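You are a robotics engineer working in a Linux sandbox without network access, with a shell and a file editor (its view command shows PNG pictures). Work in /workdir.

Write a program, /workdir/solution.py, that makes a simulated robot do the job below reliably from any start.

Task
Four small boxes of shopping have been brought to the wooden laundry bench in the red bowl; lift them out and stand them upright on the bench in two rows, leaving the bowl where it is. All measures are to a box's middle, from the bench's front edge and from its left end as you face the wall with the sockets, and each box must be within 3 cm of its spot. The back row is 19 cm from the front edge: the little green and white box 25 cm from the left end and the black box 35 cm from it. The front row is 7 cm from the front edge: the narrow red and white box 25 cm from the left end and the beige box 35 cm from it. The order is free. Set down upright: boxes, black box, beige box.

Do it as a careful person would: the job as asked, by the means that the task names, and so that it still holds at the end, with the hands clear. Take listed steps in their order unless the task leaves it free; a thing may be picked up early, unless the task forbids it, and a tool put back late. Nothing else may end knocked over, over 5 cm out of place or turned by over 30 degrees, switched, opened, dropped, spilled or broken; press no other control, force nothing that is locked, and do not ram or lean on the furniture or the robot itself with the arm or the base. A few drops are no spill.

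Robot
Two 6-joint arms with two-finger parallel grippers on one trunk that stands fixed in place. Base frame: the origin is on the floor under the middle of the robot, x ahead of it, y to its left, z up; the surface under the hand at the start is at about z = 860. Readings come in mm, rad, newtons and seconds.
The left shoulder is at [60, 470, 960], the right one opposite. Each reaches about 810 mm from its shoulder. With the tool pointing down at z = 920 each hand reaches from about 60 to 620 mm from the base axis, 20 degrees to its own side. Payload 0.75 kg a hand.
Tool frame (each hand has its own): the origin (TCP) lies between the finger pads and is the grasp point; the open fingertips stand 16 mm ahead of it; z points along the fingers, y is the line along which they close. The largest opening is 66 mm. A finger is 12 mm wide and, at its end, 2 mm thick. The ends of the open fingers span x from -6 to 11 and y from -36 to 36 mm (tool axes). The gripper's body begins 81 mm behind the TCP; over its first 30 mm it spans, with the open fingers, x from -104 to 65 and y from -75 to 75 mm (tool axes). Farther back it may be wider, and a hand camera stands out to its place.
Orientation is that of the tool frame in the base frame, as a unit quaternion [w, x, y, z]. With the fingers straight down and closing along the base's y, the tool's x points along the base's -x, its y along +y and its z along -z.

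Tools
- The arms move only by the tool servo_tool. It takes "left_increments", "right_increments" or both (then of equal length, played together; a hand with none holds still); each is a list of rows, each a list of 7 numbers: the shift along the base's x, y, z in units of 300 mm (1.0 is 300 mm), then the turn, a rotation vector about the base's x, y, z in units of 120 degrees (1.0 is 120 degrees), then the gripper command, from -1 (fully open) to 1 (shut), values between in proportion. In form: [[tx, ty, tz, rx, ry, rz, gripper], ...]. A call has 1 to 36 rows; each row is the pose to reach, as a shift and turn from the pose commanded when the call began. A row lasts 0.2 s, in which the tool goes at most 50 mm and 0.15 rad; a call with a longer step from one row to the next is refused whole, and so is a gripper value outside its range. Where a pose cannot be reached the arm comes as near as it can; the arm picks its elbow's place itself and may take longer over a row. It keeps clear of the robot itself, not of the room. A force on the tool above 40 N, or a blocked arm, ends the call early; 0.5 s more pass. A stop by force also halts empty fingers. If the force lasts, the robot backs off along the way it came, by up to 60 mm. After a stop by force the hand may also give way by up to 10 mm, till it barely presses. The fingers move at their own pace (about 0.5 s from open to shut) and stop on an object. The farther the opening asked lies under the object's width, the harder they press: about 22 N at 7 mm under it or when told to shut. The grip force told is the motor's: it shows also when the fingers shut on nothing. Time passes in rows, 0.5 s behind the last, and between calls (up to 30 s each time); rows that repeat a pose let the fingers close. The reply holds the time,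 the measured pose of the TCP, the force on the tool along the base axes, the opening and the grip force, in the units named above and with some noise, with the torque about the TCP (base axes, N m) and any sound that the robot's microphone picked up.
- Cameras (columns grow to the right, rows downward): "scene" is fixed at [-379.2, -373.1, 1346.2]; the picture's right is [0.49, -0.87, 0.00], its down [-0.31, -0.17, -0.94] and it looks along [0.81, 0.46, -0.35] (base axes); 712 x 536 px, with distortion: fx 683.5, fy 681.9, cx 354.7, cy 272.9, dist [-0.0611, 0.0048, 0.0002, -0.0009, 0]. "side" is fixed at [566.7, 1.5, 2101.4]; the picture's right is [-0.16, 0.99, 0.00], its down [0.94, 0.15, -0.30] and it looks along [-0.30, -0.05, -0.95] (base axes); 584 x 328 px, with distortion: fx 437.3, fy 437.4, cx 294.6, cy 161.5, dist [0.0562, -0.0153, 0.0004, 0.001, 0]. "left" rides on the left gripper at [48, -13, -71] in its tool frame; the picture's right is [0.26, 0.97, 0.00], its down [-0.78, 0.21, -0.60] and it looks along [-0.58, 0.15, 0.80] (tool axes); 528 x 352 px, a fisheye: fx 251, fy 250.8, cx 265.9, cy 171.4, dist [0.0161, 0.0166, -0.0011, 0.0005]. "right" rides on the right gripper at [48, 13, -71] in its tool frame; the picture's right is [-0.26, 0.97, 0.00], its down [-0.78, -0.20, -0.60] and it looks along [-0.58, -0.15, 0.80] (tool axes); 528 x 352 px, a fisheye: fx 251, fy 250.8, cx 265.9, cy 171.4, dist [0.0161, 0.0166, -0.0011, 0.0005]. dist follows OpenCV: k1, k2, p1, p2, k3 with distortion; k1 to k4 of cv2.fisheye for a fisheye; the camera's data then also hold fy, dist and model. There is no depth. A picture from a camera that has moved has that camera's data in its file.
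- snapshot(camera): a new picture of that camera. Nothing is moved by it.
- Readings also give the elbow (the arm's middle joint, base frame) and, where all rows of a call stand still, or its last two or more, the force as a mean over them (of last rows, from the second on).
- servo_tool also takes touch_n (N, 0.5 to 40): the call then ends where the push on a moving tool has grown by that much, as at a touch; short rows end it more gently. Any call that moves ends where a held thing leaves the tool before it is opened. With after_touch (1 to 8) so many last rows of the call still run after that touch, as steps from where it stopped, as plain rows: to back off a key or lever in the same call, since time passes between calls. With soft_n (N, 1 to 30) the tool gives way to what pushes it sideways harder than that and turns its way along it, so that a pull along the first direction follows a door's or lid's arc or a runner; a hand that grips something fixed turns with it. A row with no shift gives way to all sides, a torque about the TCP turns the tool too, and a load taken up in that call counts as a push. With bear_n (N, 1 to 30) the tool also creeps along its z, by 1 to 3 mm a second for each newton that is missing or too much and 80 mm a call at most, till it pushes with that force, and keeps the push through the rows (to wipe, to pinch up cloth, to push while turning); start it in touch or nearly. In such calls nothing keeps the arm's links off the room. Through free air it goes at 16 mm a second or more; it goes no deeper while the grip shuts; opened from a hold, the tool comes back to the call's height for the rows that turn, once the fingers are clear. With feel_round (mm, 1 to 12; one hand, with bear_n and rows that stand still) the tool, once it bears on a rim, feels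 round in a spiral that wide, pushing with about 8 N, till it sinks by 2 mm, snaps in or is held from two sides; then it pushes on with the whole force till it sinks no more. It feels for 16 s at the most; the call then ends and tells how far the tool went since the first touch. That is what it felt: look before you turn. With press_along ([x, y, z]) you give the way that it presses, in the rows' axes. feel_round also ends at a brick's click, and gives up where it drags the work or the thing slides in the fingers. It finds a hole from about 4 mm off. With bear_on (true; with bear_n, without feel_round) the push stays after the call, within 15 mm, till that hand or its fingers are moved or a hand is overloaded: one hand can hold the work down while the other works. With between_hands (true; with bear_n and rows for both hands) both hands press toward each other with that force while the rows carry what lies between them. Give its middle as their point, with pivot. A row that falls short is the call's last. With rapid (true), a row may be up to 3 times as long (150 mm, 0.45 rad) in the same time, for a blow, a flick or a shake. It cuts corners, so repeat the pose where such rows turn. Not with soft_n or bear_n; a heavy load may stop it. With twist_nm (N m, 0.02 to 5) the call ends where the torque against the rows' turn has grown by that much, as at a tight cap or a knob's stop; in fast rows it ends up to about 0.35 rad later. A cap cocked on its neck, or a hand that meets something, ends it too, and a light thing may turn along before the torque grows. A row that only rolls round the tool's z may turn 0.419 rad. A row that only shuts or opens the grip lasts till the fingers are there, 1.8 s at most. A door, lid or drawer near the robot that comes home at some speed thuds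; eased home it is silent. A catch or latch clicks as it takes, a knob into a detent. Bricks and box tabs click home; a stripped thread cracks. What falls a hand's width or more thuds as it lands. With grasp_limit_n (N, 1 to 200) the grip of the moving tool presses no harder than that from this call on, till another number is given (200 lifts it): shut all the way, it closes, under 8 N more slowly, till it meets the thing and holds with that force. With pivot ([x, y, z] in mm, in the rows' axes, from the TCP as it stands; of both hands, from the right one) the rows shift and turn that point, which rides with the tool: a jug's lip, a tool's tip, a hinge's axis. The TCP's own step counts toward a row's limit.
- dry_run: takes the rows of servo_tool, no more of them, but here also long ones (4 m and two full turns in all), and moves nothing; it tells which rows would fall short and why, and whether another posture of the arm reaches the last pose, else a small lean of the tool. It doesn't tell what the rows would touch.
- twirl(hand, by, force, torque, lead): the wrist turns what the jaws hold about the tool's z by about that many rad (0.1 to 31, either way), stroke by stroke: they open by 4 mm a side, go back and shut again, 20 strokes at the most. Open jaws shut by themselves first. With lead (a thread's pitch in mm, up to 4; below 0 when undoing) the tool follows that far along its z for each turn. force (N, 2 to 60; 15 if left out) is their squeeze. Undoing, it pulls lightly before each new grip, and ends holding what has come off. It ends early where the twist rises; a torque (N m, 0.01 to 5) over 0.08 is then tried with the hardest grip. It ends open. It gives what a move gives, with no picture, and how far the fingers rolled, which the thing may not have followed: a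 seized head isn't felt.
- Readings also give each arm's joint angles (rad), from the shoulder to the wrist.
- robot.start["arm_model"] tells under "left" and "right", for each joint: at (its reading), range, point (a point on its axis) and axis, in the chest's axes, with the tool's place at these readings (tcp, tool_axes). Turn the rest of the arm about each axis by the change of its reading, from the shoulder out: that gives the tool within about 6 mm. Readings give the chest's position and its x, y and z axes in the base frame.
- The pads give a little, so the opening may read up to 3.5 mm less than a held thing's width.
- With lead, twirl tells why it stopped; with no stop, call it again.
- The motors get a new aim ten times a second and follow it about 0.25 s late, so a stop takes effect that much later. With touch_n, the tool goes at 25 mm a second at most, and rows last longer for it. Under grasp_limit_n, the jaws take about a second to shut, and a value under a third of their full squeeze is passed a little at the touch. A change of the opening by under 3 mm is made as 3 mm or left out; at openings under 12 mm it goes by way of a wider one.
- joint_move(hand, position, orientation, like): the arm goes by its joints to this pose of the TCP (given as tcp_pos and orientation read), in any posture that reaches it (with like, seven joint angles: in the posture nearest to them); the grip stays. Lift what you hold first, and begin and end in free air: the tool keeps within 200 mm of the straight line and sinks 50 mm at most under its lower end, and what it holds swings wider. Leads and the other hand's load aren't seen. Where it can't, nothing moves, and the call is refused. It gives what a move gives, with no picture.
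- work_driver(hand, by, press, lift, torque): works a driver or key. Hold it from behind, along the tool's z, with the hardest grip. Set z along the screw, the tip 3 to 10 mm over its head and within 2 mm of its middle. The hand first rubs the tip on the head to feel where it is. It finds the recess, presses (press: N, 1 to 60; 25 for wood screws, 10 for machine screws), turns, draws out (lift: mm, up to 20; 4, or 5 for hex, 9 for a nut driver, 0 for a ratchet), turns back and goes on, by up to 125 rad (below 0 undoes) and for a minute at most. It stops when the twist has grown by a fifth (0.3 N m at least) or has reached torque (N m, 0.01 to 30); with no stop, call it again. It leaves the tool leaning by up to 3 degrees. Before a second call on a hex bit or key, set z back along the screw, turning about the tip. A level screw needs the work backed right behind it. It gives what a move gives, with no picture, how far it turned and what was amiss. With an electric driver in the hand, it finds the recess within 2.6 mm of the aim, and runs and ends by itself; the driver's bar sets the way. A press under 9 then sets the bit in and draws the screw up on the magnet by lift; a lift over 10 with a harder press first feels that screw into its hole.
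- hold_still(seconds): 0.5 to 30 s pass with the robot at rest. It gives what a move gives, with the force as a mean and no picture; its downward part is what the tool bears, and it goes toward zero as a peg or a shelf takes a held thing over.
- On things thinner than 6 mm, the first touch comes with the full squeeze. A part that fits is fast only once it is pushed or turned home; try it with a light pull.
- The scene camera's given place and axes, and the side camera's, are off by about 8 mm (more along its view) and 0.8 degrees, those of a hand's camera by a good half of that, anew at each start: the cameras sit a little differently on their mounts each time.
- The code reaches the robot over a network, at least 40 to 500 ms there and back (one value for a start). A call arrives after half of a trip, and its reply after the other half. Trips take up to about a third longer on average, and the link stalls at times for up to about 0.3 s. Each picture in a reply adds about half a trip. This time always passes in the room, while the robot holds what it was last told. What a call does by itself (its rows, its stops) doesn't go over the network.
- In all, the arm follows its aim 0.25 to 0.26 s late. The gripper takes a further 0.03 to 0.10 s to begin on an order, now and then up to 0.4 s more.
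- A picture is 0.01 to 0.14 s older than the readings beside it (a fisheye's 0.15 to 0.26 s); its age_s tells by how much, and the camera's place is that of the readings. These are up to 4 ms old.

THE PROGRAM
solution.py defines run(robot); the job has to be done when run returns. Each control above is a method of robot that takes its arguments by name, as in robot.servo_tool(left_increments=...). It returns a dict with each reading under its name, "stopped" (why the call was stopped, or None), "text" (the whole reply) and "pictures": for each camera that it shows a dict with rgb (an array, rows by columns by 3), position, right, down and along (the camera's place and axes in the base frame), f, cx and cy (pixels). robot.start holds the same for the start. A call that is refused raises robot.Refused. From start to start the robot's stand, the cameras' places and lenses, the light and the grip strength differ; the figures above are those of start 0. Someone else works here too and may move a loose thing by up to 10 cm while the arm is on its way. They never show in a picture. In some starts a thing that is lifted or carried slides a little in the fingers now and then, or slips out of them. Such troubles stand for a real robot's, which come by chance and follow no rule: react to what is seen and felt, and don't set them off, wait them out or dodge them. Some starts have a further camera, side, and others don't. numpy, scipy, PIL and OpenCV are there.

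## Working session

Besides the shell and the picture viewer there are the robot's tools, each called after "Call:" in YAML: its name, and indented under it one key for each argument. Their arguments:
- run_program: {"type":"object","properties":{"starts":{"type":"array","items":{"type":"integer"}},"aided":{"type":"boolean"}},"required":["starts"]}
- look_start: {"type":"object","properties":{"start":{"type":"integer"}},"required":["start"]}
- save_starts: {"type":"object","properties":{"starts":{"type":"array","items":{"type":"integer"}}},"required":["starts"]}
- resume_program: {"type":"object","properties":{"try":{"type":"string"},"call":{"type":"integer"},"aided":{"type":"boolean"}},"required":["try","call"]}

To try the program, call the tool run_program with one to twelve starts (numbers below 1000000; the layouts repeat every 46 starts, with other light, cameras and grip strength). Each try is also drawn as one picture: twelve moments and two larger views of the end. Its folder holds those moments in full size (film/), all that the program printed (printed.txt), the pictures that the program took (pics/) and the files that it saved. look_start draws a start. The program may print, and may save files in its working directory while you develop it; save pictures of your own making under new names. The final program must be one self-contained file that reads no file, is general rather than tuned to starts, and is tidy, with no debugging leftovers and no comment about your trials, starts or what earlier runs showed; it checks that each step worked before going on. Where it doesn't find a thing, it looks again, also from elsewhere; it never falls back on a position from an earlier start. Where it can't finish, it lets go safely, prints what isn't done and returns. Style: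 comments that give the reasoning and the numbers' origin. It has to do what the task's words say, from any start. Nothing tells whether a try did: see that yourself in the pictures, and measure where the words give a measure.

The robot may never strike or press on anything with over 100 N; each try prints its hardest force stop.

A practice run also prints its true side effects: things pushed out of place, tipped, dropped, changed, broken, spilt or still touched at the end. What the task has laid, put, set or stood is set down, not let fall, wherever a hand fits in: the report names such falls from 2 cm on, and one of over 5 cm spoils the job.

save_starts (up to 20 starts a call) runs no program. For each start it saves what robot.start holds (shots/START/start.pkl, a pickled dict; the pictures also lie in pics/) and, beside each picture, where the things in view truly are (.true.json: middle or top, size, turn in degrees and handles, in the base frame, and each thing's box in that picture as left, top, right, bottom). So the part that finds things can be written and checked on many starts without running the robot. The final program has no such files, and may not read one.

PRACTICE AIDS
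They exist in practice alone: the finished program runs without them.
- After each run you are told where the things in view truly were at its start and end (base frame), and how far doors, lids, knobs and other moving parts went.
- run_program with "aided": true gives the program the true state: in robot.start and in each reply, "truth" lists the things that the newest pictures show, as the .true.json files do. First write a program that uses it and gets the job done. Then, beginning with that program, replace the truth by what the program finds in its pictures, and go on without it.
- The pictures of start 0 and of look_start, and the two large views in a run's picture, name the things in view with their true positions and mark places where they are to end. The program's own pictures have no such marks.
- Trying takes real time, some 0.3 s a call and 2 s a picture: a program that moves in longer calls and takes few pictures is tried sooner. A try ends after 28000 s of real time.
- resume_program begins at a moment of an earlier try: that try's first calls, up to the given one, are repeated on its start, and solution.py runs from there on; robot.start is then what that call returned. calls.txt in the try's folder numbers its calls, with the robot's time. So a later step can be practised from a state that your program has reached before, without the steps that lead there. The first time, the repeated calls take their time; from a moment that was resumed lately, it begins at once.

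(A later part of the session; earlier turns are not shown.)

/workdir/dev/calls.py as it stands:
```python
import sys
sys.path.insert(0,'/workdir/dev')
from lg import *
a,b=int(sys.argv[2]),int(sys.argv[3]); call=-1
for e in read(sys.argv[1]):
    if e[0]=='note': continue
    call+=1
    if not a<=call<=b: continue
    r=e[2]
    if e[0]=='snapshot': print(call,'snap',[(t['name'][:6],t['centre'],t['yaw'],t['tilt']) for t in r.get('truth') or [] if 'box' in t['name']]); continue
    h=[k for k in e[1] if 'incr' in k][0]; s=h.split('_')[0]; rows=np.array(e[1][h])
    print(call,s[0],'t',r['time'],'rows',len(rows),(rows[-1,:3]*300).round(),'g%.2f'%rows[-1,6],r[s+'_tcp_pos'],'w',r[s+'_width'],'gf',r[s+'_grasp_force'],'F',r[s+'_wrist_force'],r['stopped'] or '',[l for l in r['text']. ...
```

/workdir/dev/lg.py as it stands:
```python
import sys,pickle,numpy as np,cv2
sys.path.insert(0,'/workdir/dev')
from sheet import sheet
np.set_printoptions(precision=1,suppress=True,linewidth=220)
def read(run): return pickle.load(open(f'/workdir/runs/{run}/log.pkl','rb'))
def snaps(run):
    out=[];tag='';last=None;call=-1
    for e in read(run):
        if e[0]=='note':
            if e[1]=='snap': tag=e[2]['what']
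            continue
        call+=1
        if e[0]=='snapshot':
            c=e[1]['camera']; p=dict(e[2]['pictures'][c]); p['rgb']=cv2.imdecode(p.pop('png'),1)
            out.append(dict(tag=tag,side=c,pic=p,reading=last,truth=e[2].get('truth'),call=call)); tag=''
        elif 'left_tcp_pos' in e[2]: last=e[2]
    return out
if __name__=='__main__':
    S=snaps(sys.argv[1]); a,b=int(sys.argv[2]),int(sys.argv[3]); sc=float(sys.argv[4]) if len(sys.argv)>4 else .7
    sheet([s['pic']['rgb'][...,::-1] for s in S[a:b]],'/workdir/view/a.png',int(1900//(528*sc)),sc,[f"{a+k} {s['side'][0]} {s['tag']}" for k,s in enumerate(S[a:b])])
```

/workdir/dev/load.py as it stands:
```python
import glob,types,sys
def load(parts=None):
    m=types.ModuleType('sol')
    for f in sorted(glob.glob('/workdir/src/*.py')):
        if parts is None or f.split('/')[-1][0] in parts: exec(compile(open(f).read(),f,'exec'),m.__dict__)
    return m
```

```bash
cd /workdir; python3 dev/show.py 008_start31 tx | cut -c1-170; python3 dev/show.py 008_start31 tlhxs | cut -c1-170 | awk '/green left/{f=1} f{print; n++} n>24{exit}'; echo; python3 dev/show.py 008_start34 tlx | cut -c1-200 | tail -6; python3 dev/calls.py 008_start34 202 208 | cut -c1-200
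```

```text
[18] t=42 black right room 20 [ 404. -150.  952.] y91 l25 -> [251. 124. 948.] y75 l25
   !! call 31 stopped in row 10 (right hand): the held thing left the tool; the commanded pose is now the measured one 'time: 68.3\nleft_tcp_pos: [312.3, 427.1, 1107.8]\n
   ** [31] ('the right arm was stopped: stopped in row 10 (right hand): the held thing left the tool; the commanded pose is now the measured one',)
[32] t=71 black right room 15 [ 404. -149.  952.] y91 l25 -> [254. 111. 948.] y75 l25
[56] t=120 black left room 22 [251. 113. 930.] y-106 l15 -> [389.  81. 930.] y-90 l15
[80] t=166 red right room 22 [313. -60. 954.] y90 l25 -> [247. 113. 950.] y73 l25
[105] t=222 red left room 22 [247. 114. 950.] y-107 l15 -> [264. 183. 950.] y-92 l15
[129] t=266 green right room 13 [403. -62. 904.] y90 l30 -> [245.  83. 900.] y-2 l30
[155] t=323 green left room 21 [248.  82. 900.] y0 l45 -> [383. 179. 900.] y-92 l45
[208] t=448 beige right room 14 [ 313. -152.  952.] y89 l15 -> [264.  84. 948.] y59 l15
   ** [213] ('things have moved at the beige box',)
[241] t=530 beige right room 20 [ 314. -152.  952.] y89 l15 -> [251.  85. 948.] y59 l15
[293] t=646 beige left room 22 [252.  84. 930.] y59 l-5 -> [266.  85. 930.] y89 l-5
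   ** [345] ('no safe grip was found on what is left',)
end t=754 calls 345 pictures 114
[155] t=323 green left room 21 [248.  82. 900.] y0 l45 -> [383. 179. 900.] y-92 l45
  #47 l check_way<reach_for: bench[202. 434.] black[-6. -5.] red[-4. -1.] green[-7. -2.] ?beige:24,q0.29,l0.8,d1 Sbeige:27,q0.59,l0.9,d0
  #48 l check_way<reach_for: bench[202. 434.] red[-4. -1.] green[-6. -2.] ?black:59,q0.49,l0.1,d0
      step reach_for miss [ 1.8 -0.7 -0.9  0.3  0.1 -0.2] dz -0.6 lead [ 2. -1. -4.  1. -0.  1.]
      step reach_for miss [-0.1  1.   0.6 -0.5  0.1 -0.2] dz -0.4 lead [ 1. -2. -4.  0. -0.  0.]
  #49 l check_way<reach_for: bench[202. 434.] red[-4. -1.] green[-6. -2.] ?black:28,q0.55,l0.1,d0
      step reach_for miss [-0.4 -0.6 -0.6  0.  -0.1  0.2] dz 0.7 lead [ 1. -2. -5.  0. -0.  0.]
      step reach_for miss [ 1.1  0.3  1.1  0.1 -0.2  0.1] dz -1.6 lead [ 1. -2. -3.  0.  0.  0.]
      step reach_for miss [-0.3 -0.7 -0.9  0.2  0.1 -0.1] dz 0.8 lead [ 2. -1. -4.  0. -0.  1.]
  #50 l reach_for<move: red[-4. -1.] green[-6. -2.] 
  #51 hand w24.1 change [0. 0. 0. 0. 0. 0.] tilt 3 err [-5. -4. 29.] truetilt 42
  #52 hand w23.9 change [ 5.7  0.6  9.4  0.3 -0.5  0.7] tilt 0 err [-3. -6. 22.] truetilt 48
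      step set_down miss [-6.2  0.9 -1.1 -0.  -1.1  0. ] dz 5.1 lead [ -1.   2. -10.   1.  -0.   0.]
      step set_down miss [-4.7  0.7 -3.  -0.4 -0.6  0.5] dz 5.4 lead [ -2.   3. -16.   2.   0.   0.]
      step set_down miss [ 0.4  0.9 -0.3 -0.2  0.1  0.1] dz -0.1 lead [ -3.   3. -16.   2.   0.   0.]
      step set_down miss [ 1.3  0.9 -0.9 -0.4  0.1  0.2] dz -0.3 lead [ -4.   1. -15.   1.   1.   0.]
  #53 l set_down<move: red[-4. -1.] ?bowl:35,q0.25,l0.8,d2 ?black:55,q0.78,l0.1,d1 ?green:63,q0.28,l0.1,d1
  #54 r look_at<find_boxes: bowl[ 359. -152.] black[-5. -5.] red[-4. -1.] beige[-3. -2.] ?beige:28,q0.13,l0.3,d0
  #55 l look_at<find_boxes: bench[201. 433.] black[-5. -5.] red[-4. -0.] ?beige:23,q0.31,l0.5,d1
  #56 l look_at<find_boxes: bowl[ 360. -152.] bench[201. 434.] black[-3. -3.] red[-3. -0.] beige[-5. -3.] 
  #57 l look_at<find_boxes: bench[202. 434.] red[-2. -0.] 
  #58 r look_at<find_boxes: bowl[ 360. -152.] bench[202. 434.] black[-3. -3.] beige[-3. -3.] 
  #59 l look_at<find_boxes: bowl[ 360. -152.] bench[202. 434.] black[-3. -3.] red[-2. -0.] beige[-3. -3.] 
  #60 l look_at<find_boxes: bowl[ 361. -152.] bench[201. 434.] black[-2. -3.] beige[-3. -3.] 
  #61 l look_at<find_boxes: bench[201. 435.] black[-2. -3.] beige[-3. -3.] ?red:35,q0.39,l0.5,d0

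  #57 r check_way<reach_for: beige[ 6. -1.] 
  #58 r reach_for<move: beige[ 6. -1.] 
  #61 r set_down<move: bench[204. 433.] black[ 0. -4.] beige[-0. -2.] 
   !! call 207 stopped in row 3 (right hand): the force on the tool passed its limit at 40 N (the readings are from after the stop); the commanded pose is now the measured one 'time: 405.4\nleft_tcp_p
   ** [207] ('the right arm was stopped: stopped in row 3 (right hand): the force on the tool passed its limit at 40 N (the readings are from after the stop); the commanded pose is now the measured on
end t=405 calls 207 pictures 62
202 r t 398.1 rows 3 [-0. -0.  0.] g1.00 [270.9, 74.5, 952.2] w 29.3 gf 9.9 F [14.7, 32.9, 3.9]  ["right joints allow a turn about the tool's z of: [0.349, -5.76]"]
203 r t 399.3 rows 3 [-0. -0. -8.] g1.00 [270.6, 73.5, 947.8] w 29.3 gf 9.9 F [15.4, 31.1, 3.6]  ["right joints allow a turn about the tool's z of: [0.349, -5.76]"]
204 r t 401.5 rows 7 [0. 0. 0.] g-0.74 [270.2, 73.0, 947.7] w 57.3 gf 0.1 F [10.4, 22.5, 1.6]  ["right joints allow a turn about the tool's z of: [0.349, -5.76]"]
205 r t 403.9 rows 9 [ -0. -20.  53.] g-0.74 [267.8, 56.0, 1022.9] w 57.3 gf 0.0 F [-14.7, -29.3, -12.8]  ["right joints allow a turn about the tool's z of: [0.175, -5.76]"]
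206 snap [('laces ', [269.0, 183.0, 920.0], -90.0, 0), ('floss ', [388.0, 178.0, 895.0], 90.0, 0), ('black ', [386.0, 80.0, 910.0], -90.0, 0), ('plaste', [263.0, 82.0, 910.0], -91.0, 0)]
207 r t 405.4 rows 23 [  32. -469.   84.] g-0.74 [269.7, 58.2, 1032.3] w 57.3 gf 0.1 F [-4.6, -10.3, -0.8] stopped in row 3 (right hand): the force on the tool passed its limit at 40 N (the readings a
```

```bash
cd /workdir; ls; ls runs; wc -l src/*.py; cat dev/build.sh; cat src/a_head.py src/b_picture.py
```

```text
dev
pics
runs
shots
solution.py
src
src_old1
start0
view
003_start0
004_start1
005_start1
005_start2
005_start3
006_start30
007_start30
008_start31
008_start32
008_start33
008_start34
008_start35
008_start36
  118 src/a_head.py
  163 src/b_picture.py
  150 src/c_world.py
  131 src/d_arm.py
  174 src/e_plan.py
  201 src/f_belief.py
  104 src/g_motion.py
  246 src/h_job.py
 1287 total
#!/bin/bash
cd /workdir
if [ "$1" = final ]; then cat src/*.py > solution.py; else cat src/*.py dev/logger.py > solution.py; fi
python3 -c "import solution" && wc -l solution.py; rm -rf __pycache__
"""Lift four boxes out of the red bowl and stand them in two rows on the bench.

Neither arm reaches both the bowl and all four spots, so a box goes straight to
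its spot where one arm can do that with room to spare, and otherwise by way of a
place on the bench that both arms reach.  Everything is located with the hand
cameras, by fitting the outlines of the boxes, the bowl and the bench to the
pictures; the same fits tell how far each hand truly is from where it is read.
Lengths are in mm; a pose or frame is a 4 x 4 matrix, in the base frame unless said.
"""
import itertools

import cv2
import numpy as np
from scipy.optimize import least_squares
from scipy.spatial.transform import Rotation

# ---------------------------------------------------------------- the job

# Each box's measured size (through its two labelled faces, across them, height) and
# its spot as the task gives it (from the bench's front edge, from its left end).
# Tall boxes come first, since a short one is hard to reach beside them.
SIZES = {"black": (50, 70, 100), "red": (50, 50, 120),
         "green": (25, 50, 70), "beige": (30, 70, 100)}
SPOTS = {"black": (190, 350), "red": (70, 250),
         "green": (190, 250), "beige": (70, 350)}

BENCH_Z = 860.0          # the surface under the hands, from the robot's description
BENCH_FREE = 285.0       # oddments lie on the bench from this far behind its edge
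BOWL_FLOOR_Z = BENCH_Z + 4.0
RIM_Z = BENCH_Z + 150.0
# The bowl (360 x 320 x 150) is a rectangle with these half sides, grown outward
# by the first number of each pair at the height given by the second.
BOWL_CORE = np.array([95.0, 75.0])
BOWL_WALL = np.array([[45, BENCH_Z + 2], [69, RIM_Z - 3], [82, RIM_Z - 4], [82, RIM_Z - 14]])
RIM_OUT, RIM_ROLL = 77.0, 8.0    # the rolled rim: its middle's offset and its radius

OPEN = 66.0              # the gripper's largest opening


# ---------------------------------------------------------------- geometry

def turn(vector):
    return Rotation.from_rotvec(vector).as_matrix()


def turn_of(matrix):
    return Rotation.from_matrix(matrix).as_rotvec()


def pose(place=(0, 0, 0), axes=np.eye(3)):
    """One pose, or a stack of them where place or axes are stacks."""
    place, axes = np.asarray(place, float), np.asarray(axes, float)
    result = np.zeros(np.broadcast_shapes(place.shape[:-1], axes.shape[:-2]) + (4, 4))
    result[..., :3, :3], result[..., :3, 3], result[..., 3, 3] = axes, place, 1
    return result


def yawed(angle):
    return turn(np.multiply.outer(angle, [0, 0, 1.0]))


def inverse(frame):
    return np.linalg.inv(frame)


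def carry(frames, points):
    """Points given in a frame (or in each of a stack of frames), in the base frame."""
    return points @ np.swapaxes(frames[..., :3, :3], -1, -2) + frames[..., None, :3, 3]


def displaced(frame, twist):
    """The frame shifted and turned about its origin by a twist (six numbers, base axes)."""
    return pose(frame[..., :3, 3] + twist[..., :3], turn(twist[..., 3:]) @ frame[..., :3, :3])


def twist_to(target, frame):
    """The twist that displaces frame to target."""
    spin = turn_of(target[..., :3, :3] @ np.swapaxes(frame[..., :3, :3], -1, -2))
    return np.concatenate([target[..., :3, 3] - frame[..., :3, 3], spin], axis=-1)


def apart(one, other):
    return np.linalg.norm(one[..., :3, 3] - other[..., :3, 3], axis=-1)


def raised(frame, height):
    return pose((0, 0, height)) @ frame


def backed(tool, distance):
    """The tool drawn back along its fingers."""
    return tool @ pose((0, 0, -distance))


def hand_axes(yaw, lean):
    """Fingers down and closing along y, leant toward the camera's side, then yawed."""
    return yawed(yaw) @ turn([0, -lean, 0]) @ np.diag([-1.0, 1, -1])


def between(frames, step=12.0, step_turn=0.07):
    """Closely spaced poses along straight lines from each frame to the next."""
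    path = [frames[0][None]]
    for a, b in zip(frames, frames[1:]):
        twist = twist_to(b, a)
        count = int(max(apart(a, b) / step, np.linalg.norm(twist[3:]) / step_turn)) + 1
        path.append(displaced(a, np.arange(1, count + 1)[:, None] / count * twist))
    return np.concatenate(path)


def grid(*ranges):
    """All combinations of the ranges' values, one to a row."""
    return np.stack(np.meshgrid(*ranges, indexing="ij"), axis=-1).reshape(-1, len(ranges))


def rounded_distance(points, half):
    """Signed distance of points from a centred rectangle or cuboid."""
    over = np.abs(points) - half
    return np.linalg.norm(np.maximum(over, 0), axis=-1) + np.minimum(over.max(axis=-1), 0)


# ---------------------------------------------------------------- pictures

class Outline:
    """Sample points on a thing's edges, with the edges' directions, in its own frame.

    An edge is its two ends, and optionally two normals: it shows only to an eye on the
    outer side of one of them.  With a hue (weights of log red, green and blue) the edges
    run anticlockwise and count only where that hue is stronger inside than outside.
    """

    def __init__(self, edges, spacing, hue=None):
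        points, tangents, faces, number = [], [], [], []
        for k, (a, b, *normals) in enumerate(edges):
            a, b = np.asarray(a, float), np.asarray(b, float)
            length = np.linalg.norm(b - a)
            count = max(round(length / spacing), 1)
            points += [a + (b - a) * (i + 0.5) / count for i in range(count)]
            tangents += [(b - a) / length] * count
            faces += [normals or np.zeros((2, 3))] * count
            number += [k] * count
        self.points, self.tangents = np.array(points), np.array(tangents)
        self.faces, self.edge, self.hue = np.array(faces, float), np.array(number), hue

    def facing(self, frames):
        """Which points lie on edges turned to the camera; frames are in the camera's frame."""
        eye = inverse(frames)[..., None, :3, 3]
        return np.einsum("...ni,nki->...nk", eye - self.points, self.faces).max(axis=-1) >= 0


def sample(image, pixels):
    """The image's values at pixels (..., 2), interpolated; zero outside it."""
    flat = pixels.reshape(-1, 2).astype(np.float32)
    block = np.resize(flat, (len(flat) // 1024 + 1, 1024, 2))     # remap takes no long rows
    values = cv2.remap(image, block, None, cv2.INTER_LINEAR).reshape(-1, *image.shape[2:])
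    return values[:len(flat)].reshape(pixels.shape[:-1] + image.shape[2:])


class Picture:
    """A hand camera's picture, prepared for fitting outlines to it."""

    def __init__(self, data):
        self.focal = np.array([data["f"], data["fy"]])
        self.centre = np.array([data["cx"], data["cy"]])
        self.bend = np.r_[data["dist"][::-1], 1]
        self.read_pose = pose(data["position"], Rotation.from_matrix(
            np.c_[data["right"], data["down"], data["along"]]).as_matrix())
        # In logarithms a step in colour counts alike in light and in shade; the added
        # 20 keeps the grain of the darkest parts from counting as edges.
        self.log = np.log(cv2.GaussianBlur(data["rgb"].astype(np.float32), (0, 0), 0.7) + 20)
        self.gradients = {}
        # The part that shows the room; the fisheye's image circle cuts off the corners.
        self.free = np.zeros(self.log.shape[:2], np.float32)
        cv2.circle(self.free, tuple(self.centre.astype(int)), int(0.52 * self.log.shape[1]), 1, -1)
        self.free[[0, 1, -2, -1]] = self.free[:, [0, 1, -2, -1]] = 0

    def project(self, points):
        """Pixels of points given in the camera's frame (OpenCV's fisheye model)."""
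        off_axis = np.maximum(np.hypot(points[..., 0], points[..., 1]), 1e-6)
        angle = np.minimum(np.arctan2(off_axis, points[..., 2]), 1.6)
        scale = angle * np.polyval(self.bend, angle ** 2) / off_axis
        return self.centre + self.focal * points[..., :2] * scale[..., None]

    def trace(self, frames, outline):
        """The outline's pixels and the unit normals of its edges there."""
        pixels = self.project(carry(frames, outline.points))
        step = self.project(carry(frames, outline.points + outline.tangents)) - pixels
        length = np.linalg.norm(step, axis=-1, keepdims=True)
        return pixels, step[..., ::-1] * [1, -1] / np.maximum(length, 1e-6)

    def strength(self, pixels, normals, blur, hue):
        """From 0 to 1: how plainly an edge with that normal runs through each pixel."""
        if blur not in self.gradients:
            # Scaled so that the slope at a blurred step equals the step's height.
            smooth = cv2.GaussianBlur(self.log, (0, 0), blur) * 2.5 * (blur + 0.5)
            self.gradients[blur] = np.gradient(smooth, axis=(1, 0))
        dx, dy = (sample(slope, pixels) for slope in self.gradients[blur])
        nx, ny = normals[..., :1].astype(np.float32), normals[..., 1:].astype(np.float32)
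        across, along = dx * nx + dy * ny, dy * nx - dx * ny
        if hue is None:
            across, along = np.linalg.norm(across, axis=-1), np.linalg.norm(along, axis=-1)
        else:
            across, along = across @ hue, np.abs(along @ hue)
        # What changes along the edge as well is print or grain, and is taken off.
        step = np.maximum(across - 1.5 * along, 0)
        return step / (step + 0.2)           # a step by a fifth counts half

    def edge_offsets(self, pixels, normals, outline, span):
        """For each pixel, how far along its normal the nearest plain edge lies, and how plain."""
        shifts = np.arange(-span, span + 0.1, 0.25)
        probes = pixels[:, None] + shifts[:, None] * normals[:, None]
        profile = self.strength(probes, normals[:, None], 0.7, outline.hue)
        # Neighbours on one edge are pooled, which leaves long straight edges standing.
        index = np.arange(len(pixels))
        pool = (outline.edge[:, None] == outline.edge) & (np.abs(index[:, None] - index) <= 1)
        profile = pool @ profile / pool.sum(axis=1, keepdims=True)
        best = np.argmax(profile, axis=1)
        return shifts[best], profile[index, best] * (np.abs(shifts[best]) < span)

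    def likeness(self, points, colour):
        """What share of the points (in the camera's frame) has the colour; 0.5 if none shows.

        A colour is three ranges: of log red/green, log green/blue and log brightness.
        """
        pixels = self.project(points)
        red, green, blue = np.moveaxis(sample(self.log, pixels), -1, 0)
        values = np.stack([red - green, green - blue, np.maximum(red, green)], axis=-1)
        low, high = np.transpose(colour)
        beyond = np.maximum(low - values, values - high) / [0.12, 0.12, 0.3]
        liked, free = np.clip(1 - beyond, 0, 1).prod(axis=-1), sample(self.free, pixels)
        return ((free * liked).sum(axis=-1) + 0.5) / (free.sum(axis=-1) + 1)


CHANCE = 0.25            # about the edge strength that a misplaced outline gathers


def support(picture, outline, frames, shown, blur):
    """How well the shown points of an outline lie on edges, for each frame."""
    pixels, normals = picture.trace(frames, outline)
    gain = picture.strength(pixels, normals, blur, outline.hue) - CHANCE
    return (shown * sample(picture.free, pixels) * gain).sum(axis=-1)


class Fit:
    """An outline fitted to a picture.

    frames_at maps deviations (each with a standard spread of one) to the outline's frame
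    in the camera's frame; shown tells which points of the outline nothing hides.
    """

    def __init__(self, picture, outline, shown, frames_at, count):
        # First by trials drawn round the best so far, ever closer, as the picture sharpens.
        draw = np.random.default_rng(0)
        best, cover = np.zeros(count), 1.5 * np.eye(count)
        for blur in (5, 5, 3, 3, 2, 2, 1):
            trials = draw.multivariate_normal(best, cover, 200)
            trials[0] = best
            merit = support(picture, outline, frames_at(trials), shown, blur)
            ranked = trials[np.argsort(0.25 * np.square(trials).sum(axis=1) - merit)[:20]]
            best = ranked[0]
            cover = 0.15 * cover + 0.85 * (ranked - best).T @ (ranked - best) / len(ranked)
        # Then by least squares to the edges nearby.  Each point is taken as good to only
        # 2 px, since neighbours share the errors of the shape and the lens.
        for span in (4, 2):
            pixels, normals = picture.trace(frames_at(best), outline)
            offsets, plain = picture.edge_offsets(pixels, normals, outline, span)
            used = shown & (sample(picture.free, pixels) > 0.99)
            weights = used * plain * (plain > CHANCE) / 2

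            def misses(deviations):
                moved = picture.project(carry(frames_at(deviations), outline.points)) - pixels
                miss = (moved * normals).sum(axis=1) - offsets
                return np.r_[weights * miss / (1 + miss ** 2) ** 0.25, deviations]

            result = least_squares(misses, best, method="lm", max_nfev=60)
            best = result.x
        self.deviations, self.cover = best, inverse(result.jac.T @ result.jac)
        self.frame = frames_at(best)
        self.points = used.sum()
        self.quality = 0.0
        if self.points:
            self.quality = CHANCE + support(picture, outline, self.frame, used, 1) / self.points
```

```bash
cd /workdir; cat src/c_world.py src/d_arm.py
```

```text
# ---------------------------------------------------------------- the things

# Each thing's colour (see Picture.likeness), wide enough for gloss and any colour cast.
COLOURS = {"bench": ((0.05, 0.45), (0.2, 0.6), (4.2, 6)),
           "bowl": ((0.6, 1.6), (-0.05, 0.3), (3.7, 6)),
           "black": ((-0.05, 0.28), (-0.05, 0.2), (0, 4.8)),
           "red": ((0.45, 1.5), (-0.05, 0.25), (4.8, 6)),
           "green": ((-0.7, -0.08), (0.28, 1.0), (4.0, 6)),
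           "beige": ((-0.03, 0.22), (0.06, 0.32), (5.0, 6))}


class Bench:
    """Its frame is at the front left corner, with x toward the wall and y to the left."""
    name, frame = "bench", None
    patch = grid((20, 100, 180), (-20, -100, -180), [0])     # points that have its colour

    def outline(self, _eye):
        # Wood is yellower and lighter than what lies round it.  From outside, the top's
        # side faces show as well, so each edge is used only from over the bench.
        inward_x, inward_y = (1, 0, 0), (0, -1, 0)
        front = [((0, -y, 0), (0, -y - 90, 0), inward_x, inward_x) for y in range(0, 630, 90)]
        end = [((x + 90, 0, 0), (x, 0, 0), inward_y, inward_y) for x in range(0, 360, 90)]
        return Outline(front + end, 12, hue=(2.0, 0.0, -1.3))

    def guesses(self, _world):
        """Any corner that a robot standing about square to the bench has in reach."""
        x, y, yaw = grid(range(130, 290, 10), range(150, 700, 10), np.radians(range(-12, 13, 4))).T
        return pose(np.c_[x, y, np.full(len(x), BENCH_Z)], yawed(yaw))


class Bowl:
    """Its frame is on the bench under its middle, with x along its longer side."""
    name, frame = "bowl", None
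    patch = np.array([[x, y, 135] for x, y in grid((-150, 0, 150), (-130, 0, 130)) if x or y])

    def outline(self, eye):
        """The outer contour of the rolled rim, seen from eye (in the bowl's frame)."""
        ring, faces = [], []
        for quarter, corner in enumerate([(1, 1), (-1, 1), (-1, -1), (1, -1)]):
            for angle in np.linspace(0, np.pi / 2, 7) + quarter * np.pi / 2:
                outward = np.array([np.cos(angle), np.sin(angle), 0])
                middle = np.r_[BOWL_CORE * corner, RIM_Z - BENCH_Z - RIM_ROLL] + RIM_OUT * outward
                # The sight line grazes the roll where the roll's normal is square to it.
                sight = middle - eye
                normal = np.array([0, 0, sight @ outward]) - sight[2] * outward
                ring.append(middle + RIM_ROLL * normal / np.linalg.norm(normal))
                # From outside the wall's slope, the rim lies red on red before the wall.
                faces.append([0, 0, 0.2] - outward)
        return Outline(zip(ring, ring[1:] + ring[:1], faces, faces), 14, hue=(1.0, -1.0, 0.0))

    def guesses(self, _world):
        x, y, yaw = grid(range(250, 500, 14), range(-560, 160, 14), np.radians(range(-90, 90, 15))).T
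        return pose(np.c_[x, y, np.full(len(x), BENCH_Z)], yawed(yaw))

    def offset(self, points):
        """How far outside the core rectangle the points lie."""
        return rounded_distance(carry(inverse(self.frame), points)[..., :2], BOWL_CORE)


class Box:
    """Its frame is at its middle, with the axes in the order of its size."""

    def __init__(self, name):
        self.name, self.size = name, np.array(SIZES[name], float)
        self.frame = None            # None while it is not known where the box is
        edges = []
        for axis, one, two in itertools.product(range(3), (-1, 1), (-1, 1)):
            along, first, second = np.roll(np.eye(3), -axis, axis=0) * [[1], [one], [two]]
            middle, half = (first + second) * self.size / 2, along * self.size / 2
            edges.append((middle - half, middle + half, first, second))
        self.edges = Outline(edges, 7)
        self.patch = grid((-0.33, 0, 0.33), (-0.33, 0, 0.33), [0.5]) * self.size

    def outline(self, _eye):
        return self.edges

    def guesses(self, world):
        """Upright places on the bowl's floor and on the bench round it."""
        x, y = grid(range(10, 340, 6), range(-900, 0, 6)).T
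        places = carry(world.bench.frame, np.c_[x, y, np.full(len(x), self.size[2] / 2)])
        offset = world.bowl.offset(places)
        places[offset < 45, 2] += BOWL_FLOOR_Z - BENCH_Z
        places = places[(offset < 40) | (offset > 65)]
        return pose(places[:, None], yawed(np.radians(range(-90, 90, 15)))).reshape(-1, 4, 4)

    def height(self, frame):
        """Its extent in the vertical."""
        return np.abs(frame[2, :3]) @ self.size

    def balls(self):
        """Small spheres (x, y, z, radius) along its outline."""
        spots = grid((-1, 0, 1), (-1, 0, 1), (-1, -0.5, 0, 0.5, 1))
        spots = spots[spots[:, :2].any(axis=1)] * (self.size / 2 - 4)
        return np.c_[spots, np.full(len(spots), 5)]


class World:
    """What is known of the bench, the bowl and the boxes."""

    def __init__(self):
        self.bench, self.bowl = Bench(), Bowl()
        self.boxes = [Box(name) for name in SIZES]
        self.things = [self.bowl, self.bench, *self.boxes]

    def known_boxes(self, without=None):
        return [box for box in self.boxes if box.frame is not None and box is not without]

    def spots(self, box):
        """The box on its spot, with the one labelled face to the front or the other."""
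        back, along = SPOTS[box.name]
        return self.bench.frame @ pose((back, -along, box.size[2] / 2), yawed(np.array([0, np.pi])))

    def room(self, points, without=None, floor=True):
        """Distance from each point to the nearest thing that must not be touched."""
        flat = points.reshape(-1, 3)
        section = np.c_[self.bowl.offset(flat), flat[:, 2]]
        gaps = []
        for a, b in zip(BOWL_WALL, BOWL_WALL[1:]):
            part = np.clip((section - a) @ (b - a) / np.sum((b - a) ** 2), 0, 1)
            gaps.append(np.linalg.norm(section - a - part[:, None] * (b - a), axis=1) - 3)
        x, y, z = carry(inverse(self.bench.frame), flat).T
        gaps.append(np.maximum(BENCH_FREE - x, z - 55))     # comb, watch, glasses: under 55 mm
        gaps.append(480 - x)                                # the appliances at the wall
        gaps.append(np.maximum(-x, 210 - 0.4 * x - y))      # the door beyond the left end
        if floor:
            gaps.append(flat[:, 2] - BOWL_FLOOR_Z)
        for box in self.known_boxes(without):
            gaps.append(rounded_distance(carry(inverse(box.frame), flat), box.size / 2))
        return np.min(gaps, axis=0).reshape(points.shape[:-1])

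    def in_sight(self, eye, points, without):
        """Which points neither the bowl's wall nor a box hides from eye."""
        seen = np.ones(points.shape[:-1], bool)
        rays = eye - points
        if self.bowl.frame is not None and without is not self.bowl:
            # From the point up to the rim's height, a free ray stays on one side of the wall.
            climb = np.clip((RIM_Z - points[..., 2]) / np.maximum(rays[..., 2], 1), 0, 1)
            probes = points + np.multiply.outer([0, 0.35, 0.7, 1], climb[..., None] * rays)
            wall = np.interp(probes[..., 2], BOWL_WALL[:2, 1], BOWL_WALL[:2, 0])
            side = self.bowl.offset(probes) - wall
            seen &= (side.max(axis=0) < 0) | ((side.min(axis=0) > 0) & (side[-1] > 20))
        for box in self.known_boxes(without):
            start = carry(inverse(box.frame), points)
            along = rays @ box.frame[:3, :3] + 1e-9
            hits = np.array([(sign * (box.size / 2 + 2) - start) / along for sign in (-1, 1)])
            entry, leave = hits.min(axis=0).max(axis=-1), hits.max(axis=0).min(axis=-1)
            seen &= (entry > leave) | (leave < 0) | (entry > 1)
        return seen


# ---------------------------------------------------------------- the arms' build

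SPARE_REACH = 20.0       # so far short of straight, the elbow still has 30 degrees of bend


class Linkage:
    """An arm's kinematics and bulk, from robot.start["arm_model"]."""

    def __init__(self, side, start):
        model = start["arm_model"][side]
        self.side = side
        self.limits = np.array(model["range"])
        self.shoulder, elbow, wrist = np.add(model["point"], start["chest position"])[[1, 3, 5]]
        self.upper = np.linalg.norm(elbow - self.shoulder)
        self.fore = np.linalg.norm(wrist - elbow)
        self.hand = np.linalg.norm(np.add(model["tcp"], start["chest position"]) - wrist)
        self.reach = self.upper + self.fore - SPARE_REACH

    def stretch(self, tools):
        """The vector from the shoulder to the wrist."""
        return tools[..., :3, 3] - self.hand * tools[..., :3, 2] - self.shoulder

    def leant_in(self, tools, spare=SPARE_REACH):
        """The poses, with the wrist swung toward the shoulder as far as the reach demands."""
        line, fingers = tools[..., :3, 3] - self.shoulder, tools[..., :3, 2]
        length = np.linalg.norm(line, axis=-1)
        reach = self.upper + self.fore - spare
        allowed = (length ** 2 + self.hand ** 2 - reach ** 2) / (2 * length * self.hand)
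        angle = np.arccos((fingers * line).sum(axis=-1) / length)
        excess = np.maximum(angle - np.arccos(np.clip(allowed, -1, 1)), 0)
        spin = np.cross(fingers, line) * (excess / length / np.sin(angle))[..., None]
        return pose(tools[..., :3, 3], turn(spin) @ tools[..., :3, :3])

    def posture(self, tools):
        """Wrist and elbow places (elbow up), and the wrist's three joint angles."""
        stretch = self.stretch(tools)
        length = np.linalg.norm(stretch, axis=-1)
        heading = np.arctan2(stretch[:, 1], stretch[:, 0])
        opening = (self.upper ** 2 + length ** 2 - self.fore ** 2) / (2 * self.upper * length)
        rise = np.arcsin(stretch[:, 2] / length) + np.arccos(np.clip(opening, -1, 1))
        elbow = self.upper * np.c_[np.cos(rise) * np.cos(heading),
                                   np.cos(rise) * np.sin(heading), np.sin(rise)]
        along = stretch - elbow
        along /= np.linalg.norm(along, axis=1, keepdims=True)
        across = np.c_[-np.sin(heading), np.cos(heading), 0 * heading]
        local = np.stack([np.cross(across, along), across, along], axis=1) @ tools[:, :3, :3]
        joints = np.c_[np.arctan2(local[:, 1, 2], local[:, 0, 2]),
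                       np.arccos(np.clip(local[:, 2, 2], -1, 1)),
                       np.arctan2(local[:, 2, 1], -local[:, 2, 0])]
        return stretch + self.shoulder, elbow + self.shoulder, joints

    def joint_twists(self, tool):
        """The tool's twist for a radian of each joint, one to a column."""
        wrist, elbow, _ = (part[0] for part in self.posture(tool[None]))
        across, along = np.cross([0, 0, 1], wrist - self.shoulder), wrist - elbow
        axes = np.array([[0, 0, 1], across, across, along, np.cross(along, tool[:3, 2]), tool[:3, 2]])
        axes /= np.linalg.norm(axes, axis=1, keepdims=True)
        points = np.array([self.shoulder, self.shoulder, elbow, wrist, wrist, wrist])
        return np.c_[np.cross(axes, tool[:3, 3] - points), axes].T

    def reaches(self, tools):
        """Whether each pose is in reach, with the wrist away from its stops and from straight."""
        length = np.linalg.norm(self.stretch(tools), axis=-1)
        roll, pitch, spin = self.posture(tools)[2].T
        return ((length < self.reach + 0.1) & (length > 230) & (np.abs(roll) < 1.5)
                & (pitch > 0.45) & (pitch < self.limits[5, 1] - 0.1)
                & (np.abs(spin) < self.limits[6, 1] - 0.25))

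    def body_balls(self):
        """Spheres (x, y, z, radius; tool frame) that fill the gripper's body.

        They span what the robot's description gives: the rail, 150 mm long and 81 mm
        behind the TCP, the camera out to x = 65 and the block opposite it to x = -104.
        """
        rail = [[x, y, -97, 17] for y, xs in ((0, (-24, 16)), (30, (-20, 14)), (60, (-10, 8)))
                for x in xs]
        mirrored = np.array(rail + [[-85, 8, -114, 23]])
        camera = [50, 13 if self.side == "right" else -13, -75, 15]
        middle = [camera, [-50, 0, -122, 18], [0, 0, -130, 30], [0, 0, -165, 34], [0, 0, -200, 45]]
        return np.unique(np.vstack([mirrored, mirrored * [1, -1, 1, 1], middle]), axis=0)

    def room(self, world, tools, opening, box=None):
        """The clearance of the arm at each pose; the fingers may be at the given box."""
        body, fingers = self.body_balls(), finger_balls(opening)
        wrist, elbow, _ = self.posture(tools)
        # The forearm is about 70 mm thick; the upper arm stands over the robot's own table.
        part = np.array([0.2, 0.4, 0.6, 0.8, 1.0])[:, None]
        links = wrist[:, None] + part * (elbow - wrist)[:, None]
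        return np.min([(world.room(carry(tools, body[:, :3])) - body[:, 3]).min(axis=1),
                       (world.room(carry(tools, fingers[:, :3]), box) - fingers[:, 3]).min(axis=1),
                       (world.room(links) - 36).min(axis=1)], axis=0)


# Corners of a finger (tool frame; y counts outward from the pad's face), triangulated
# from the hand cameras: the two of the tip, the inner one of the root, the outer edge's end.
TIP_NEAR, TIP_FAR = np.array([7.6, 0.2, 16.8]), np.array([-1.5, 0, 15.6])
ROOT, OUTER = np.array([-26, 6.6, -52]), np.array([19.2, 28, -42])
KNUCKLE = [[25, 4, -40], [26, 27, -40], [19, 6, -75], [19, 30, -75], [-22, 10, -72], [-22, 30, -72]]


def on_fingers(points, opening):
    """The given points of a finger, on the one finger and on the other."""
    return [(np.asarray(points) + [0, opening / 2, 0]) * [1, sign, 1] for sign in (1, -1)]


def finger_balls(opening):
    """Spheres that fill the fingers, which widen from the tip to 50 x 25 mm at the root."""
    centres = [[3, 0, 10], [2, 3, -5], [-5, 7, -22], [7, 9, -22], [-12, 14, -45], [12, 15, -42],
               [-8, 17, -64], [6, 17, -64]]
    return np.c_[np.vstack(on_fingers(centres, opening)), [6, 9, 9, 10, 13, 14, 15, 15] * 2]


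def finger_outline(opening):
    lines = [[TIP_NEAR, TIP_FAR], [TIP_FAR, TIP_FAR + 0.8 * (ROOT - TIP_FAR)],
             [TIP_NEAR + [0, 1, 0], TIP_NEAR + 0.6 * (OUTER - TIP_NEAR)]]
    return Outline(np.concatenate(on_fingers(lines, opening)), 2.5)


def mask_fingers(picture, tool, opening):
    """Strike the fingers from the picture's free part; tool is in the camera's frame."""
    blade, root = [TIP_NEAR, TIP_FAR, ROOT, OUTER, [19, 5, -42]], [ROOT, *KNUCKLE]
    covered = np.zeros(picture.free.shape, np.uint8)
    part = np.linspace(0, 1, 6)[:, None]
    for corners in on_fingers(blade, opening) + on_fingers(root, opening):
        # Straight edges bend in a fisheye, so each is followed point by point.
        points = np.vstack([a + part * (b - a) for a, b in itertools.combinations(corners, 2)])
        pixels = picture.project(carry(tool, points)).round().astype(np.int32)
        cv2.fillConvexPoly(covered, cv2.convexHull(pixels), 1)
    picture.free[cv2.dilate(covered, np.ones((7, 7))) > 0] = 0
```

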